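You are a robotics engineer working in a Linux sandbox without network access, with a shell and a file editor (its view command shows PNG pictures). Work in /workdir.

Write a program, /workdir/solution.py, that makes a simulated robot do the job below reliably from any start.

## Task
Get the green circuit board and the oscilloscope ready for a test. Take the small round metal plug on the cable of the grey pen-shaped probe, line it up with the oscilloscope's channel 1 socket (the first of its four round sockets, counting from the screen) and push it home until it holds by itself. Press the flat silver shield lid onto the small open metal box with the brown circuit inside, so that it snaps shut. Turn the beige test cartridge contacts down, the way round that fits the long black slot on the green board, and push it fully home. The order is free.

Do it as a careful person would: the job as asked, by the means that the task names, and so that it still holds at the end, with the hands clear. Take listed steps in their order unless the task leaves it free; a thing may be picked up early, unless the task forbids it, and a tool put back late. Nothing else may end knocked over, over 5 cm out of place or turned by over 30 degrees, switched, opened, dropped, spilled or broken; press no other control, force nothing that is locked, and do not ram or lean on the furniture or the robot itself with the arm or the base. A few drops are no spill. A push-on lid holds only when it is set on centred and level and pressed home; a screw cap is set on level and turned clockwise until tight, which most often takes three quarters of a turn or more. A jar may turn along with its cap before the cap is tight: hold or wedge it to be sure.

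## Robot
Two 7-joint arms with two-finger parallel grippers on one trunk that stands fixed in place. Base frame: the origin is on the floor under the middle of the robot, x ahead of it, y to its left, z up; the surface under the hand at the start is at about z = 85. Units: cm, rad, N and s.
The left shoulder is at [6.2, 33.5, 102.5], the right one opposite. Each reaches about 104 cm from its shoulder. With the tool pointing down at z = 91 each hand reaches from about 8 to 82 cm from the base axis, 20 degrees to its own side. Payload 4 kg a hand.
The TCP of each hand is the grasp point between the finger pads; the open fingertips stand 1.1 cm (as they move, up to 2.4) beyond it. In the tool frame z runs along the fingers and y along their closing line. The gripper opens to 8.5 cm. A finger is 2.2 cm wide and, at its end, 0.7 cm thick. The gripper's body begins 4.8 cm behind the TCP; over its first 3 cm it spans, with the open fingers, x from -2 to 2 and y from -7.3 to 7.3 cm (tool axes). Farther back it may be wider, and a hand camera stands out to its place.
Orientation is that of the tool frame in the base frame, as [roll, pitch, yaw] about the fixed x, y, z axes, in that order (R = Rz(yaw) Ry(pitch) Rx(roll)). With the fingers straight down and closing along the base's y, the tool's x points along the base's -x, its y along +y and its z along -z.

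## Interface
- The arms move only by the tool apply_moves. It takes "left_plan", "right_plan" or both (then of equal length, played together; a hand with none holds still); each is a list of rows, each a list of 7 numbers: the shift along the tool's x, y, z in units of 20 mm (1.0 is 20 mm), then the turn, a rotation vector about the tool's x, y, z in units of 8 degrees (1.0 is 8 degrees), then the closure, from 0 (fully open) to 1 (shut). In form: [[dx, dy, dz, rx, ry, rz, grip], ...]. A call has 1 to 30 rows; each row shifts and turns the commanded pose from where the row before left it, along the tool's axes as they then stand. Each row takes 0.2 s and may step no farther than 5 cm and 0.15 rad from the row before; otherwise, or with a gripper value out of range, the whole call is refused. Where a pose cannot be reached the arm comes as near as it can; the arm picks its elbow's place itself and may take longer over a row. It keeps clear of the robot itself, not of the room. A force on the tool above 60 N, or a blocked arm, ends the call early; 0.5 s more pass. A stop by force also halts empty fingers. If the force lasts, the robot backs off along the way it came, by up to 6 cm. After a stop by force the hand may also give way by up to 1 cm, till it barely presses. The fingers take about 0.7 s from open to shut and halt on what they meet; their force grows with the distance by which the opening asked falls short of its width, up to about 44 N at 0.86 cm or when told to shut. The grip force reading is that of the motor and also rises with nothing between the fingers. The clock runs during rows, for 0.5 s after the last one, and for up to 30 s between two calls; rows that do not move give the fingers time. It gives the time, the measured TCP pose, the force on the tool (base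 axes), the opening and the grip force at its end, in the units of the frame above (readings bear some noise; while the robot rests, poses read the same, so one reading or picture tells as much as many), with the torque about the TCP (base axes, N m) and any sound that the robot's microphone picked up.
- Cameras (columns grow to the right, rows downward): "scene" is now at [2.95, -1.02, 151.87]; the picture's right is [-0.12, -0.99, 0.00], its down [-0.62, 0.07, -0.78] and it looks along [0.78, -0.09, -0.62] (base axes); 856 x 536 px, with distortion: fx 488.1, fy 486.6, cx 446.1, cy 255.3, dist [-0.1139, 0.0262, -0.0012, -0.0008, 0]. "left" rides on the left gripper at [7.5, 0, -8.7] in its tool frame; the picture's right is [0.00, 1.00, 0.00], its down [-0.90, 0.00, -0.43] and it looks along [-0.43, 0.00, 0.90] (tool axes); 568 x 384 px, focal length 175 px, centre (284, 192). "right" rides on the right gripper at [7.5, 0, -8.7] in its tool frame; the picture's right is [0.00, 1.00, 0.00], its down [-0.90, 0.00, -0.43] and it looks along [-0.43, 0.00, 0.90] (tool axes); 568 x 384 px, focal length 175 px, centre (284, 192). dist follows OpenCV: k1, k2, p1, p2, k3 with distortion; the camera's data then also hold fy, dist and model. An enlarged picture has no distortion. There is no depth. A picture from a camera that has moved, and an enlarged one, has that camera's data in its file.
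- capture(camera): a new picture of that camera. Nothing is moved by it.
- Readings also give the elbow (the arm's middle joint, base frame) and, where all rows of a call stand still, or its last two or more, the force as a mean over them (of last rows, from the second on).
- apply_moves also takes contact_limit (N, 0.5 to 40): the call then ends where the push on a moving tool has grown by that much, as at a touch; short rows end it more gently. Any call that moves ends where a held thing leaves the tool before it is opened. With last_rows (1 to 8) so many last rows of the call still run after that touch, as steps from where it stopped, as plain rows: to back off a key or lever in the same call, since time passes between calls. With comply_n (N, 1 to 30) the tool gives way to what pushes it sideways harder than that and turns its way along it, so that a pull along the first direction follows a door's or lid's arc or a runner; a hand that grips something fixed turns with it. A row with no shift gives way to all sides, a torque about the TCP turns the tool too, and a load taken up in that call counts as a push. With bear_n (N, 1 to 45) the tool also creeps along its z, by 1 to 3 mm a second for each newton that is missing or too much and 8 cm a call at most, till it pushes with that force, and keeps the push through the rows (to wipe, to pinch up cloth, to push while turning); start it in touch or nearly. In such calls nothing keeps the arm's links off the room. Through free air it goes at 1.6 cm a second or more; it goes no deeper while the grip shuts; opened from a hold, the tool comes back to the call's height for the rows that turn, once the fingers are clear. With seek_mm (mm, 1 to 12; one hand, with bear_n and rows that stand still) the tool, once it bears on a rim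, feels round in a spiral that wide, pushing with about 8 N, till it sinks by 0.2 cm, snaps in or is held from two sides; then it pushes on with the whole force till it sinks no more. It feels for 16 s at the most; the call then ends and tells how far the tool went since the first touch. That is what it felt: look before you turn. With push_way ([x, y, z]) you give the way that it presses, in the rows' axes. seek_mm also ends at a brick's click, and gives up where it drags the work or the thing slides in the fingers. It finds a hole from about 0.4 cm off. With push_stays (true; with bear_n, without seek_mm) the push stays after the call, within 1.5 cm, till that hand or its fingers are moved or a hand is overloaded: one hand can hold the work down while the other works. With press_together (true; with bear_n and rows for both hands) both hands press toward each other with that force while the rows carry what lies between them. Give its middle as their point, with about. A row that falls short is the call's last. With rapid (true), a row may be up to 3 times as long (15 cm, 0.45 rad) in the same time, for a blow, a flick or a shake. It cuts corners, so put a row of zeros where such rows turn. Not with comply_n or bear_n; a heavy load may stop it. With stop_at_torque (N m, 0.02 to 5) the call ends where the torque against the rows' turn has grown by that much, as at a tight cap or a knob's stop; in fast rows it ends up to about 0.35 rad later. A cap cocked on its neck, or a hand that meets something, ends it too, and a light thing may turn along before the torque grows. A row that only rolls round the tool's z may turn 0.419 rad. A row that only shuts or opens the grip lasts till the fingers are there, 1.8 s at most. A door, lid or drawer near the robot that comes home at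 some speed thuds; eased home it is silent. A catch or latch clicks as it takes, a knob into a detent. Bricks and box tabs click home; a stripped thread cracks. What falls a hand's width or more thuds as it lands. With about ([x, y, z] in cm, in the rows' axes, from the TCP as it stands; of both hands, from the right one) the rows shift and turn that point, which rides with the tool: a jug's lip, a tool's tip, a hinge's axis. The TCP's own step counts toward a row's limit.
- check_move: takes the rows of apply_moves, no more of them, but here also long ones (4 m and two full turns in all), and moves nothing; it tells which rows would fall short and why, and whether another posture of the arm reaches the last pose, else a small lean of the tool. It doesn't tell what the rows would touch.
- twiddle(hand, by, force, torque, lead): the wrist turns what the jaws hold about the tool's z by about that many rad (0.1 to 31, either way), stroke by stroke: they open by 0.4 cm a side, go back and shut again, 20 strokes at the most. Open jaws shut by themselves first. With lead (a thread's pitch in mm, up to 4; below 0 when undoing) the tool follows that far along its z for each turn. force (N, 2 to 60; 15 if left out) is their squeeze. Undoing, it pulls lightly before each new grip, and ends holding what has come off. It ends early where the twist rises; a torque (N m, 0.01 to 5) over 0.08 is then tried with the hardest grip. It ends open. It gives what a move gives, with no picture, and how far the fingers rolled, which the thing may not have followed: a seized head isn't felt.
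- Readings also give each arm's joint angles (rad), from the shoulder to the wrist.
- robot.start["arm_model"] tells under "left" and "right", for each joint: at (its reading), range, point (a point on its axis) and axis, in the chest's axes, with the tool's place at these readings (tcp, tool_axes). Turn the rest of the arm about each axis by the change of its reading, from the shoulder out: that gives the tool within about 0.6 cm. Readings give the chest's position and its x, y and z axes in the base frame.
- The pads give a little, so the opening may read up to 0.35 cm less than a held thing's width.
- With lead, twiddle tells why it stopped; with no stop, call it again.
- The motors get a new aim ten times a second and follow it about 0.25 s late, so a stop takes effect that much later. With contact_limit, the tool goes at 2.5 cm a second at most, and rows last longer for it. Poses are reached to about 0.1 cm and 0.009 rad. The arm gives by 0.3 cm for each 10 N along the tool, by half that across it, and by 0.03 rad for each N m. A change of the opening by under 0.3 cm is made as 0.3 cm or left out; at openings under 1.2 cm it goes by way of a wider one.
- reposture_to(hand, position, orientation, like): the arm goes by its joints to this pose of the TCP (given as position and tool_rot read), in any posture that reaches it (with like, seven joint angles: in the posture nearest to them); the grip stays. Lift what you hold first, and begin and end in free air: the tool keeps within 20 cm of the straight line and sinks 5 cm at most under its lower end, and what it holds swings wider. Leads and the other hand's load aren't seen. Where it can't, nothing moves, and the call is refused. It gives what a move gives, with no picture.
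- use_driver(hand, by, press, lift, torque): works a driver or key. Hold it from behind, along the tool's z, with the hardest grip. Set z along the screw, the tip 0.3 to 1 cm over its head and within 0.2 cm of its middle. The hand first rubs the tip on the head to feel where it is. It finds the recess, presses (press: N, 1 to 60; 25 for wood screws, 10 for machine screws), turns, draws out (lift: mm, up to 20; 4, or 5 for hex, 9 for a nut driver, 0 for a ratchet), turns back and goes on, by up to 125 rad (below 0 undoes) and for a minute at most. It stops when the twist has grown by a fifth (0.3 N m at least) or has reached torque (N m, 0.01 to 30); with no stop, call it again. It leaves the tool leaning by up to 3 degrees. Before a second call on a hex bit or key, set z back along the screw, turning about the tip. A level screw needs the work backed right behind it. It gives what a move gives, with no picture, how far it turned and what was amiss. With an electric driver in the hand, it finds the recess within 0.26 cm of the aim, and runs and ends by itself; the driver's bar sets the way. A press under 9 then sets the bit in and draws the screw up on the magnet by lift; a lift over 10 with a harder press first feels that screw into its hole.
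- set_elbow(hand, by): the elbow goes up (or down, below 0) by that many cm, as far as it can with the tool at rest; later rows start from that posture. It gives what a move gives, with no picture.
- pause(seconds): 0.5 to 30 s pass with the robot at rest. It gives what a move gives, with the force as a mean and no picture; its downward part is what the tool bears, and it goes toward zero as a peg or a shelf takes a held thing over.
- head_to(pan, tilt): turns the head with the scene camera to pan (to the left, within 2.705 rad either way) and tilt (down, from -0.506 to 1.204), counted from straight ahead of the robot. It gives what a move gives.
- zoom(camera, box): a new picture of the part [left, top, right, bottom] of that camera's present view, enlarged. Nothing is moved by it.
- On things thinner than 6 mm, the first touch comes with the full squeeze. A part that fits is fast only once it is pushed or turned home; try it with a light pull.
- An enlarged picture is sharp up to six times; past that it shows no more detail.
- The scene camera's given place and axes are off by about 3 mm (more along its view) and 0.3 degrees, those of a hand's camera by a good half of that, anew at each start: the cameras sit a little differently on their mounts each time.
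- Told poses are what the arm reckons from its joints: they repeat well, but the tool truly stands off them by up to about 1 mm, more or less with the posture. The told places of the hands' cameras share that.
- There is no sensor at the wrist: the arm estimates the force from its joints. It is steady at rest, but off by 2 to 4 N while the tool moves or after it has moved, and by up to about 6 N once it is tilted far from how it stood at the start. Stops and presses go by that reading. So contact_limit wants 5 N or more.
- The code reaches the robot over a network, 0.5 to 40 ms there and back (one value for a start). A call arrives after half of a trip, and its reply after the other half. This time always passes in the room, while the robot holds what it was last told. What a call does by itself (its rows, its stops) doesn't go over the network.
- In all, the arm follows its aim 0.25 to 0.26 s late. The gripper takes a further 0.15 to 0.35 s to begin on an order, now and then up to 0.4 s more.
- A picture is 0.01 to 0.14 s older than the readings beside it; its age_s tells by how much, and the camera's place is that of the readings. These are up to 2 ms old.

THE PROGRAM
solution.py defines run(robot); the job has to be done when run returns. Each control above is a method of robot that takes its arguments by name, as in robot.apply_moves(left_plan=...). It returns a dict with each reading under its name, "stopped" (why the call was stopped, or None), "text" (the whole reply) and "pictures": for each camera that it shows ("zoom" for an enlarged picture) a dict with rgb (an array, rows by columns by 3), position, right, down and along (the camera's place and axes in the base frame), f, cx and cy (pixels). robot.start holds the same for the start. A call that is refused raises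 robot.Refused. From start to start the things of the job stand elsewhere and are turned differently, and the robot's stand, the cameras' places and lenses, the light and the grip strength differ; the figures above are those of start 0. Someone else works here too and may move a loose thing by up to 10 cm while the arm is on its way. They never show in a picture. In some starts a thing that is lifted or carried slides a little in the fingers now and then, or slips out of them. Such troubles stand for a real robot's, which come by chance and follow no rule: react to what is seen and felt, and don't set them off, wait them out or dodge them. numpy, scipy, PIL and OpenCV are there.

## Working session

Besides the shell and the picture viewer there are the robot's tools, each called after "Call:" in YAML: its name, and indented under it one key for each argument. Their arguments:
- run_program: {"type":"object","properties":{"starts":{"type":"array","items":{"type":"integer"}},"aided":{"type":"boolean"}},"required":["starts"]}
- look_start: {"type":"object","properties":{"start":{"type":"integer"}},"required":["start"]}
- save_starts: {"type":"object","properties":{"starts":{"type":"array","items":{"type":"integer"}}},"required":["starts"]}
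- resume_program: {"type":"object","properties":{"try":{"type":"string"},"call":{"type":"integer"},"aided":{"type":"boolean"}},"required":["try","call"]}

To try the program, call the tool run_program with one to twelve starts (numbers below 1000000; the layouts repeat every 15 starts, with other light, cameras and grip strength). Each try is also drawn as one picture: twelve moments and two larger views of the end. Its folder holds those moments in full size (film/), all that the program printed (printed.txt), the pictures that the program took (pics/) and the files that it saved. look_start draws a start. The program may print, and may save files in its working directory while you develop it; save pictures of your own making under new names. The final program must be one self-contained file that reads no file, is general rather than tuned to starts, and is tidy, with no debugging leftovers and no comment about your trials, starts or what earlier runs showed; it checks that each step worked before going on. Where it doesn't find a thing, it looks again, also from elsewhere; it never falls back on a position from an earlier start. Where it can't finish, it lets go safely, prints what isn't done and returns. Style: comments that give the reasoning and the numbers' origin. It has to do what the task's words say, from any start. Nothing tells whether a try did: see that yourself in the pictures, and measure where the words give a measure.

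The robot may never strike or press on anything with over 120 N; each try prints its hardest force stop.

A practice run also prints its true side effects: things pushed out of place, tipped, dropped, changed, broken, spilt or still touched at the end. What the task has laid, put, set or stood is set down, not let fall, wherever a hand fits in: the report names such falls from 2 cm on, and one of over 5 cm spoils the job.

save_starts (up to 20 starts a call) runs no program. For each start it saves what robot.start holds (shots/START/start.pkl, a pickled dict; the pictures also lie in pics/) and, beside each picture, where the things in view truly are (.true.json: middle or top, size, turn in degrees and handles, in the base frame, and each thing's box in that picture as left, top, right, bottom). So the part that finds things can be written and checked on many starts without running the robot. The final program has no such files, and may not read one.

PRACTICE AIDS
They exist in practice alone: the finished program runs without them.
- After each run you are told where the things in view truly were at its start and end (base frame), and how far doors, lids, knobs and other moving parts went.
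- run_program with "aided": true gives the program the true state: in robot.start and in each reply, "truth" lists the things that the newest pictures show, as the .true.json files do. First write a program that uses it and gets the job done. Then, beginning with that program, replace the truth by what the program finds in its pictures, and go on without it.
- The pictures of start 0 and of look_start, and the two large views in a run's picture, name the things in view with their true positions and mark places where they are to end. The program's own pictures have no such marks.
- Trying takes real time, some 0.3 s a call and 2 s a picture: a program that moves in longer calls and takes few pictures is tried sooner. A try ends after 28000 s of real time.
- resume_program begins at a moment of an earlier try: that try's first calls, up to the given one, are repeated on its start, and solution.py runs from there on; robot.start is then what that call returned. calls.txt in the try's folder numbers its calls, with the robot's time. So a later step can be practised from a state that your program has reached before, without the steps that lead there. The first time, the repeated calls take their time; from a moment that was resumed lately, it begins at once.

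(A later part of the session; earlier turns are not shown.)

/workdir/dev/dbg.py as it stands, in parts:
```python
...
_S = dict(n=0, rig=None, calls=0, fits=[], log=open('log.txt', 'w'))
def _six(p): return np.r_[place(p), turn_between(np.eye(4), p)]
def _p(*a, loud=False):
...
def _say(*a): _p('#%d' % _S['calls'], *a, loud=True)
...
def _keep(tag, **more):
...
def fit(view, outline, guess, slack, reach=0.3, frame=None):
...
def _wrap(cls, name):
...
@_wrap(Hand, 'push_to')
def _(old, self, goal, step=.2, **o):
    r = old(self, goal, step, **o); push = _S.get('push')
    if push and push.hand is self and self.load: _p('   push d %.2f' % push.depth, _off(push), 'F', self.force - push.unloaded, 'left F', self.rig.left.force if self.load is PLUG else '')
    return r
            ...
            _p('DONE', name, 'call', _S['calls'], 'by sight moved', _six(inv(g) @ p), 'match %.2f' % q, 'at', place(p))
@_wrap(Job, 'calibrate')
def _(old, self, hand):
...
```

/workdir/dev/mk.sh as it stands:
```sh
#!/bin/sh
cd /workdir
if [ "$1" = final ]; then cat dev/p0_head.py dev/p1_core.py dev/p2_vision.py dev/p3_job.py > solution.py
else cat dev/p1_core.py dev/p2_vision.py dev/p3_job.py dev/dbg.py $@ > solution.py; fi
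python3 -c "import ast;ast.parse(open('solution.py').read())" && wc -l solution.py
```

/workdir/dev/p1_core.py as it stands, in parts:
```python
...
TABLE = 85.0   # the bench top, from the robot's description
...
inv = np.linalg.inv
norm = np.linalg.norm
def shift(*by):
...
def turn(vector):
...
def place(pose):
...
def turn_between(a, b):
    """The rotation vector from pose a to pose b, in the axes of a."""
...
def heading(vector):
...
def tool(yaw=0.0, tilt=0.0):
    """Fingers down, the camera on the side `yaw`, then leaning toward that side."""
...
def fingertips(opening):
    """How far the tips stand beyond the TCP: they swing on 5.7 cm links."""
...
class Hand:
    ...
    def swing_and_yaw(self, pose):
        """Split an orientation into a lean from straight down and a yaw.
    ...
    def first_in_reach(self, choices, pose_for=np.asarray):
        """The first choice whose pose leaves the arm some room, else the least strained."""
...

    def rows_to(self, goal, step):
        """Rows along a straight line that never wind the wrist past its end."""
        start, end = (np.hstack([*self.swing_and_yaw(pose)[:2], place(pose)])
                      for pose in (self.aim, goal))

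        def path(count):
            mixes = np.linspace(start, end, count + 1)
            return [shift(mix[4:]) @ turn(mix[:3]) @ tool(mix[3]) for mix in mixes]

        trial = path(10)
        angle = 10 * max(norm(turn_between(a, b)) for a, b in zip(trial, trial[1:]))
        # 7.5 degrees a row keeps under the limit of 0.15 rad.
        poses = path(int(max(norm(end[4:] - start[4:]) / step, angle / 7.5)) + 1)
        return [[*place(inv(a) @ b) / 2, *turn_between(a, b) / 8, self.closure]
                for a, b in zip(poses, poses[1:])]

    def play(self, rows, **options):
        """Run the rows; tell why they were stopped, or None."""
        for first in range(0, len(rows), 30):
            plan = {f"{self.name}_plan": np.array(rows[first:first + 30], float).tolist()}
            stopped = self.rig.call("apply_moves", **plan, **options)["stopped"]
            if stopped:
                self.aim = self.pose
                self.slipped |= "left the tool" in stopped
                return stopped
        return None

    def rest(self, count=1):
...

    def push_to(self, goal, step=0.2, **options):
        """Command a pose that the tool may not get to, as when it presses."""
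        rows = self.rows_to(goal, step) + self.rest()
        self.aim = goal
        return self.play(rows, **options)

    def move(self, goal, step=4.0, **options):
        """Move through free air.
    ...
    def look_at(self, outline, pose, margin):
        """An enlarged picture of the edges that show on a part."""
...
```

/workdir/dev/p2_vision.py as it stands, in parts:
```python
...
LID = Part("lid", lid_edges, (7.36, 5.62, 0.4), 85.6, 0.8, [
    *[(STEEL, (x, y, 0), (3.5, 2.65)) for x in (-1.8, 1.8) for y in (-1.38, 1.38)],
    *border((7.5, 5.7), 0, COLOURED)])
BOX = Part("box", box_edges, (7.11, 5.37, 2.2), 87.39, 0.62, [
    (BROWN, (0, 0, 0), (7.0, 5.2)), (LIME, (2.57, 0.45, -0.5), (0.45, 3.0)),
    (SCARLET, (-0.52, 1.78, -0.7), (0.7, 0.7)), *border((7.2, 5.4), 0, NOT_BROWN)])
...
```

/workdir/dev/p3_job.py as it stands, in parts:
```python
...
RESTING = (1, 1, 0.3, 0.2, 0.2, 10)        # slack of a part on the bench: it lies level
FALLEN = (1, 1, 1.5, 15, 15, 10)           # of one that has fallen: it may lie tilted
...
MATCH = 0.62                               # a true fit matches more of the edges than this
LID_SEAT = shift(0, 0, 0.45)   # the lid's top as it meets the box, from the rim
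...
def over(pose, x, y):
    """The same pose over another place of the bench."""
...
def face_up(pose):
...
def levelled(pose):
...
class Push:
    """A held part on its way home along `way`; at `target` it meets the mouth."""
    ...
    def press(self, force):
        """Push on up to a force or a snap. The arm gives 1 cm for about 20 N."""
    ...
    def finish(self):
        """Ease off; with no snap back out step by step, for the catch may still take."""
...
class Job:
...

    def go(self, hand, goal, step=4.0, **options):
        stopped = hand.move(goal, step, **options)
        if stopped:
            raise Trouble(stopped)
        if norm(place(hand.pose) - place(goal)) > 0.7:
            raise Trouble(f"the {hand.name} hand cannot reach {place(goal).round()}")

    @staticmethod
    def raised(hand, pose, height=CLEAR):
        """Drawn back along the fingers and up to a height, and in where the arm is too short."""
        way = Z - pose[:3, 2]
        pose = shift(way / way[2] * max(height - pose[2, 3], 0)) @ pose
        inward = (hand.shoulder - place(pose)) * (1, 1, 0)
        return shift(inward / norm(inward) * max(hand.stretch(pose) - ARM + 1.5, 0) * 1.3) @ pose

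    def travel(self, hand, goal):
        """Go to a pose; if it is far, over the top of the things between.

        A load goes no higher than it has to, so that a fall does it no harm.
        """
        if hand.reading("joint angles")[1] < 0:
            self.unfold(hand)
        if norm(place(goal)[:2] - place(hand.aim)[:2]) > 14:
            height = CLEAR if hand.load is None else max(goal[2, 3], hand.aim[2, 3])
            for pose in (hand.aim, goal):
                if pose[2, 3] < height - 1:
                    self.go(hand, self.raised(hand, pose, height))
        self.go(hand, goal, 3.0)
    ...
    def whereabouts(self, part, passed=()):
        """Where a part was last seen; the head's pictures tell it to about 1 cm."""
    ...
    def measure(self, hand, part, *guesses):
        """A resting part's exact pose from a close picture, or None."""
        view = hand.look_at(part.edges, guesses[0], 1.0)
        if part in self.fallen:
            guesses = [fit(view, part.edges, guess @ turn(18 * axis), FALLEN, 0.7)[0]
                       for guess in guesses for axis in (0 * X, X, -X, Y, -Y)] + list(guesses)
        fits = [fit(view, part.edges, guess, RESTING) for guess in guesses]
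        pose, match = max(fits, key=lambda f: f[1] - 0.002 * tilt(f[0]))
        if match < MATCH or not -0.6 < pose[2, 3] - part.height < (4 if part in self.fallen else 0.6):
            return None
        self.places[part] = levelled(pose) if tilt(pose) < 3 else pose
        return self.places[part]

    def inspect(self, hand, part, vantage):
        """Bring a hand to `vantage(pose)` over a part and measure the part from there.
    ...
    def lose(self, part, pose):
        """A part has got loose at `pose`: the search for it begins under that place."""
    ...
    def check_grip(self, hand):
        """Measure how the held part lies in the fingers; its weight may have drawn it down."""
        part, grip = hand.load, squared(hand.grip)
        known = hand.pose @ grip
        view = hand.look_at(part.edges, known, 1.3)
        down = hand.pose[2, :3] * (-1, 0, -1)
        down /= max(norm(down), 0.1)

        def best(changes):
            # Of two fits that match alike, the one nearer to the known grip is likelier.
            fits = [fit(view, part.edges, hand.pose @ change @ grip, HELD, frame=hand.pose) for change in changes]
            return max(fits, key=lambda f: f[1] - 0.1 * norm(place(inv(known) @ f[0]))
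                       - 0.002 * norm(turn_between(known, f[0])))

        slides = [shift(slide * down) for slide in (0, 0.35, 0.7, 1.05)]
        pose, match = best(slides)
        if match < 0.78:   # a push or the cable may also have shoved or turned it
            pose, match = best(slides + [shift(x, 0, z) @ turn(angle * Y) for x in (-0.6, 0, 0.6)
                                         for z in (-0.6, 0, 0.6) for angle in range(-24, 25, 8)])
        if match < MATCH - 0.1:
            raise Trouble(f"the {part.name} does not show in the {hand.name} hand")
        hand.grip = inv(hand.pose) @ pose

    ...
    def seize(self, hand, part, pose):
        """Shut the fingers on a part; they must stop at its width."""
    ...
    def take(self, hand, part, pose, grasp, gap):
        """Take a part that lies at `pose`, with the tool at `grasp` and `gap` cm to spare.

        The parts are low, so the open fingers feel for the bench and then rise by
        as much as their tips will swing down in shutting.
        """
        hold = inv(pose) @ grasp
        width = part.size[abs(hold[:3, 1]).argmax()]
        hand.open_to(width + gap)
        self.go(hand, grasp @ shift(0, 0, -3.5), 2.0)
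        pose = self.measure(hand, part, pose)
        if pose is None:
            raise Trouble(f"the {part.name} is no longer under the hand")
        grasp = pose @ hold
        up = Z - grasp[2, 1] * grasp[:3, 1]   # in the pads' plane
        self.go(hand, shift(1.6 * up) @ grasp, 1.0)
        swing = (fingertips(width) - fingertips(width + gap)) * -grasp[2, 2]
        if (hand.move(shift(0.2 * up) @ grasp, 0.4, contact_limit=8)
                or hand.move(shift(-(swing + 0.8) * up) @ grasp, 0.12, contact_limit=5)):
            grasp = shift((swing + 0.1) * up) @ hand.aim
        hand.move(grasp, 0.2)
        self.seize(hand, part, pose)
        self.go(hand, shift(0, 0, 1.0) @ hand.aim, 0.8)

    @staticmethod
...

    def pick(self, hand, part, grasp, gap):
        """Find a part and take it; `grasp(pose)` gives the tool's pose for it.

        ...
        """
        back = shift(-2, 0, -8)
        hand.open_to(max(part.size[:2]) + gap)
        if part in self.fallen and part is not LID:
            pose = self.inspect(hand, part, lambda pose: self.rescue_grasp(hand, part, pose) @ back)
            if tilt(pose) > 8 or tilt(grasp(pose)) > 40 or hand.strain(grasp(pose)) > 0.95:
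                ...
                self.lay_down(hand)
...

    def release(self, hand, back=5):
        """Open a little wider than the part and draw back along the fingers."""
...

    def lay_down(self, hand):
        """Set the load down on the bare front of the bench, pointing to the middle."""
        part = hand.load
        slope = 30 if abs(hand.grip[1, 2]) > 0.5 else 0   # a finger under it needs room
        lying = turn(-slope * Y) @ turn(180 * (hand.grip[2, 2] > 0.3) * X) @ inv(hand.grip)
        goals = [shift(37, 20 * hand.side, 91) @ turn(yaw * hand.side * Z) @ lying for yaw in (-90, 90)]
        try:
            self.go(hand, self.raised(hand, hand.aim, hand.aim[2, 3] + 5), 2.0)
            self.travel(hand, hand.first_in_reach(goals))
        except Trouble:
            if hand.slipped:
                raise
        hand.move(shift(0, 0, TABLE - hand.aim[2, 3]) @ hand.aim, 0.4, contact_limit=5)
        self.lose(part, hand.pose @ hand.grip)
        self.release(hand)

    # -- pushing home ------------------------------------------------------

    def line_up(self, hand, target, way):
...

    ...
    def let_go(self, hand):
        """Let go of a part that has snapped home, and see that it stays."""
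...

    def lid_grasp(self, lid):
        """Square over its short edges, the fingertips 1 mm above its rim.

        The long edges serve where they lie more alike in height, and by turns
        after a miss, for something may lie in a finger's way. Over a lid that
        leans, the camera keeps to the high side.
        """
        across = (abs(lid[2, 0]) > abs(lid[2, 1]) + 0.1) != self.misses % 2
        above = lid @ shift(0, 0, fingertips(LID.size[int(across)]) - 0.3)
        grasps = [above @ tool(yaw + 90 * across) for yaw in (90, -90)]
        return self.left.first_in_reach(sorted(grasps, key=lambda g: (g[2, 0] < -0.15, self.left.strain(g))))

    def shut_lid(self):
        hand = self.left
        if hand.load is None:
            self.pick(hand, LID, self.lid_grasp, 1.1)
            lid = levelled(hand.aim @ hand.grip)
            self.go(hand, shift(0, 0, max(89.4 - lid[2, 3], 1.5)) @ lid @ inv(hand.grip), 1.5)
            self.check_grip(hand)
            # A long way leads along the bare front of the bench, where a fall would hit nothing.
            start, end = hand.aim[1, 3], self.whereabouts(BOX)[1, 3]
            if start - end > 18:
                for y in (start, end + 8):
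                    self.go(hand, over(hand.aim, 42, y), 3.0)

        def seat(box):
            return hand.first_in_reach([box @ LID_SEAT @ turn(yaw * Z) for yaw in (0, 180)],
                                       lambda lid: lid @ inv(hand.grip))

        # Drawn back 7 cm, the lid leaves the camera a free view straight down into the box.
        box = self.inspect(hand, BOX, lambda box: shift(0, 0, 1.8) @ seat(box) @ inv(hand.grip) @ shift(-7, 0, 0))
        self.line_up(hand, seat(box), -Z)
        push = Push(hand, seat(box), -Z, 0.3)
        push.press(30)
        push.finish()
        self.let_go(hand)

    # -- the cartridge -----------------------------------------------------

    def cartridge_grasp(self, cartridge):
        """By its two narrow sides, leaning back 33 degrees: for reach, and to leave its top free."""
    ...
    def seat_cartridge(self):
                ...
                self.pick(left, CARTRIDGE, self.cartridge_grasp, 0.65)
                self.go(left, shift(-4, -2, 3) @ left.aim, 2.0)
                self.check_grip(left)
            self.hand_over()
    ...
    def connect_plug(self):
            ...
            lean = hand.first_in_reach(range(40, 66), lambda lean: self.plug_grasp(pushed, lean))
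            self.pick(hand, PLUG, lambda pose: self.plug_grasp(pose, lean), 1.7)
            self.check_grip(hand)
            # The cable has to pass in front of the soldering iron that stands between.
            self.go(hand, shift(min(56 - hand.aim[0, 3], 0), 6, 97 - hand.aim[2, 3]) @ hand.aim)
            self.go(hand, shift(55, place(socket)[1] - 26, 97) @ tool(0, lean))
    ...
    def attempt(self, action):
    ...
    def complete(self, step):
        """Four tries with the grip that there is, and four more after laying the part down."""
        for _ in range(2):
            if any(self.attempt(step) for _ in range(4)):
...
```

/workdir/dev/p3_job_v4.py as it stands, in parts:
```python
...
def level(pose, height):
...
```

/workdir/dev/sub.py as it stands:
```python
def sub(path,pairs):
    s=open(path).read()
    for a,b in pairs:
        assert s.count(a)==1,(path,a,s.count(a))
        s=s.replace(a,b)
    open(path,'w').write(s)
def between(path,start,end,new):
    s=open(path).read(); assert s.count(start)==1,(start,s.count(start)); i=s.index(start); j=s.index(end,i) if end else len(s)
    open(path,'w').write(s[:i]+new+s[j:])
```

View /workdir/view/m.png

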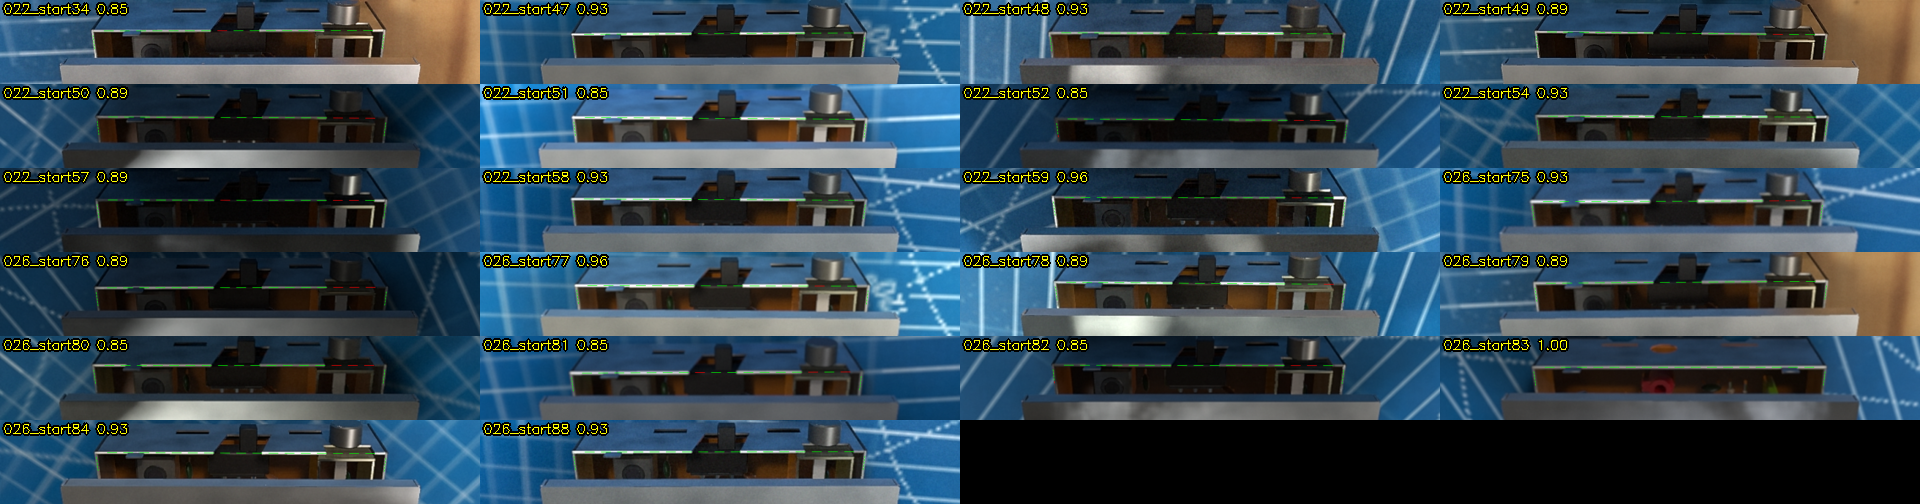

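```bash
cd /workdir; python3 - <<'E'
exec(open('dev/sub.py').read())
between('dev/p1_core.py','    def rows_to(self, goal, step):','    def play(self','''    def rows_between(self, first, last, step):
        """Rows along a straight line that never wind the wrist past its end."""
        start, end = (np.hstack([*self.swing_and_yaw(pose)[:2], place(pose)]) for pose in (first, last))

        def path(count):
            mixes = np.linspace(start, end, count + 1)
            return [shift(mix[4:]) @ turn(mix[:3]) @ tool(mix[3]) for mix in mixes]

        trial = path(10)
        angle = 10 * max(norm(turn_between(a, b)) for a, b in zip(trial, trial[1:]))
        # A row may turn 8.6 degrees, or 24 if it only rolls.
        most = 22 if np.delete(abs(end - start), 3).max() < 1e-9 else 7.5
        poses = path(int(max(norm(end[4:] - start[4:]) / step, angle / most)) + 1)
        return [[*place(inv(a) @ b) / 2, *turn_between(a, b) / 8, self.closure]
                for a, b in zip(poses, poses[1:])]

''')
sub('dev/p1_core.py',[
("np.array(rows[first:first + 30], float).tolist()","np.round(rows[first:first + 30], 6).tolist()"),
('''    def push_to(self, goal, step=0.2, **options):
        """Command a pose that the tool may not get to, as when it presses."""
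        rows = self.rows_to(goal, step) + self.rest()
        self.aim = goal
        return self.play(rows, **options)
''','''    def push_to(self, goal, step=0.2, via=(), **options):
        """Command a pose that the tool may not get to, as when it presses."""
        poses = [self.aim, *via, goal]
        rows = [row for first, last in zip(poses, poses[1:]) for row in self.rows_between(first, last, step)]
        self.aim = goal
        return self.play(rows + self.rest(), **options)
''')])
sub('dev/p3_job.py',[
("""            guesses = [fit(view, part.edges, guess @ turn(18 * axis), FALLEN, 0.7)[0]
                       for guess in guesses for axis in (0 * X, X, -X, Y, -Y)] + list(guesses)
""","""            leans = [0 * X] + [angle * axis for angle in (-40, -20, 20, 40) for axis in (X, Y)]
            guesses = [*guesses, *(fit(view, part.edges, guess @ turn(lean), FALLEN, 0.7)[0]
                                   for guess in guesses for lean in leans)]
"""),
("""        if match < 0.78:   # a push or the cable may also have shoved or turned it""",
"""        if match < (MATCH if part is LID else 0.78):   # a push or the cable may also have shoved or turned it"""),
("""        self.seize(hand, part, pose)
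        self.go(hand, shift(0, 0, 1.0) @ hand.aim, 0.8)
""","""        self.seize(hand, part, pose)
"""),
("""        if part in self.fallen and part is not LID:
""","""        if part in self.fallen:
"""),
("""                self.go(left, shift(-4, -2, 3) @ left.aim, 2.0)
""","""                self.go(left, shift(0, 0, 1) @ left.aim, 0.8)
                self.go(left, shift(-4, -2, 3) @ left.aim, 2.0)
"""),
("""lean), 1.7)
            self.check_grip(hand)
""","""lean), 1.7)
            self.go(hand, shift(0, 0, 1) @ hand.aim, 0.8)
            self.check_grip(hand)
"""),
('''        """Four tries with the grip that there is, and four more after laying the part down."""
        for _ in range(2):''','''        """Four tries with the grip that there is; then the part is laid down, for two more such rounds."""
        for _ in range(3):'''),
])
between('dev/p3_job.py','    @staticmethod\n    def rescue_grasp','    def pick(','''    @staticmethod
    def rescue_grasp(hand, part, pose):
        """As steeply as the arm reaches, and with the camera never low.

        The fingers go to a part's sides, or to the lid's ends where those lie more level.
        """
        ends = part is LID and abs(pose[2, 0]) < abs(pose[2, 1]) + 0.1
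        tips = shift(0, 0, -fingertips(part.size[0 if ends else 1]))
        grasps = [face_up(pose) @ shift(0, 0, -0.3) @ tool(yaw + 90 * ends, lean) @ tips
                  for lean in range(0, 61, 5) for yaw in (0, 180)]
        return hand.first_in_reach(sorted((g for g in grasps if g[2, 0] > -0.15), key=tilt))

''')
between('dev/p3_job.py','    def lay_down(self, hand):','    # -- pushing home','''    def lay_down(self, hand):
        """Set the load down on the bare front of the bench, pointing to the middle."""
        part = hand.load
        slope = 30 if abs(hand.grip[1, 2]) > 0.5 else 0   # a finger under it needs room
        lying = turn(-slope * Y) @ turn(180 * (hand.grip[2, 2] > 0.3) * X) @ inv(hand.grip)
        rise = 3.5 if part is LID else 5   # enough to clear the box, or the board
        spot = shift(37, 32 if hand is self.left else -20, part.height + rise)
        try:
            self.go(hand, self.raised(hand, hand.aim, hand.aim[2, 3] + rise), 2.0)
            self.travel(hand, hand.first_in_reach([spot @ turn(yaw * hand.side * Z) @ lying for yaw in (-90, 90)]))
        except Trouble:
            if hand.slipped:
                raise
        hand.move(shift(0, 0, TABLE - hand.aim[2, 3]) @ hand.aim, 0.4, contact_limit=5)
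        self.lose(part, hand.pose @ hand.grip)
        self.release(hand)

''')
between('dev/p3_job.py','    def lid_grasp(self, lid):','    # -- the cartridge','''    def lid_grasp(self, lid):
        """Square over its ends, the fingertips 1 mm above its rim.

        After a miss the sides serve by turns, for something may lie in a finger's way.
        """
        across = self.misses % 2
        above = lid @ shift(0, 0, fingertips(LID.size[across]) - 0.3)
        return min((above @ tool(yaw + 90 * across) for yaw in (90, -90)), key=self.left.strain)

    def carry_lid(self, goal):
        """Lift the lid, turn it there and take it across, low and in one go.

        A long way leads along the bare front of the bench, where a fall would hit nothing.
        """
        hand = self.left
        turned = over(goal, *place(hand.aim)[:2])
        lifted = turned @ turn(heading((inv(turned) @ hand.aim)[:, 0]) * Z)
        rising = [shift(share * (place(lifted) - place(hand.aim))) @ hand.aim for share in (0.2, 0.6)]
        far = turned[1, 3] - goal[1, 3] > 18
        detour = [over(goal, 42, y) for y in (turned[1, 3], goal[1, 3] + 8) if far]
        self.go(hand, goal, via=[*rising, lifted, turned, *detour])

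    def box_under_lid(self, box):
        """The box's pose by what shows of its rim past the held lid; None if it has gone from there."""
        view = self.left.look_at(rim_edges, box, 1.0)
        fits = [fit(view, rim_edges, box @ shift(off, off, 0), RESTING) for off in (0, -0.25, 0.25)]
        pose, match = max(fits, key=lambda f: f[1])
        # The near side alone makes up 0.63 of the edges.
        if match < 0.75 or norm(place(pose) - place(box)) > 0.5:
            return None
        self.places[BOX] = levelled(pose)
        return self.places[BOX]

    def shut_lid(self):
        """The pads hold the lid by only 3 mm, so the box is measured before it is taken."""
        hand = self.left
        fresh = hand.load is None
        if fresh:
            if LID not in self.fallen:   # a fallen lid may hide the box
                self.inspect(hand, BOX, lambda box: shift(place(box) + (-7, 0, 7)) @ tool())
            self.pick(hand, LID, self.lid_grasp, 1.1)
        box = self.whereabouts(BOX)
        # It fits both ways round; the first brings its holes over the trimmers.
        seat = hand.first_in_reach([LID_SEAT, LID_SEAT @ turn(180 * Z)], lambda seat: box @ seat @ inv(hand.grip))

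        def above(box, height):
            return shift(0, 0, height) @ box @ seat @ inv(hand.grip)

        if fresh:
            self.carry_lid(above(box, 1.8))
            box = self.box_under_lid(box)
        if not fresh or box is None:
            # Drawn back 7 cm, the lid leaves the camera a free view straight down into the box.
            box = self.inspect(hand, BOX, lambda box: above(box, 1.8) @ shift(-7, 0, 0))
            self.go(hand, above(box, 1.8), 2.0)
        self.check_grip(hand)
        self.go(hand, above(box, 0.2), 0.35)
        push = Push(hand, box @ seat, -Z, 0.3)
        push.press(30)
        push.finish()
        self.let_go(hand)

''')
sub('dev/dbg.py',[("def _(old, self, goal, step=.2, **o):","def _(old, self, goal, step=.2, **o):"),
("@_wrap(Job, 'calibrate')","""@_wrap(Job, 'box_under_lid')
def _(old, self, box):
    p = old(self, box); _keep('rim_box', result=p); g, b, q = max(_S['fits'], key=lambda f: f[2])
    _p('rim', f"v{_S['n']}", 'OK' if p is not None else 'GONE', _six(inv(box) @ b), np.array([f[2] for f in _S['fits']]))
    return p
@_wrap(Job, 'calibrate')""")])
E
cat > dev/inj3.py <<'E'

# ---- dev: lid only, with offsets at the seat
import os
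_N = int(os.getcwd().split('start')[-1]) if 'start' in os.getcwd() else -1
_OFF = {0: (.12, 0), 1: (0, .12), 2: (.2, 0), 3: (0, -.2), 4: (-.12, -.12), 5: (0, .28), 7: (-.28, 0), 9: (.2, .2)}
_S['off'] = _OFF.get(_N % 15)
@_wrap(Job, 'box_under_lid')
def _(old, self, box):
    p = old(self, box)
    if p is not None and _S['off']:
        _say('OFFSET', _S['off']); p = p @ shift(*_S['off'], 0); _S['off'] = None
    return p
def _run(robot):
    job = Job(robot); job.attempt(job.get_ready)
    _say('result', job.complete(job.shut_lid))
    job.attempt(job.get_clear)
E
grep -n "rows_to" dev/p*_core.py dev/p3_job.py dev/dbg.py dev/inj*.py; sh dev/mk.sh dev/inj3.py
```

```text
dev/inj.py:26:            rows = hand.rows_to(goal, 3.0); hand.play(rows[:int(len(rows) * _I[1] + .5)]); hand.aim = hand.pose; _drop(hand)
dev/inj2.py:26:            rows = hand.rows_to(goal, 3.0); hand.play(rows[:int(len(rows) * _I[1] + .5)]); hand.aim = hand.pose; _drop(hand)
1404 solution.py
```

```bash
cd /workdir; sed -i 's/hand.rows_to(goal, 3.0)/hand.rows_between(hand.aim, goal, 3.0)/' dev/inj.py dev/inj2.py
```

```text
(no output)
```

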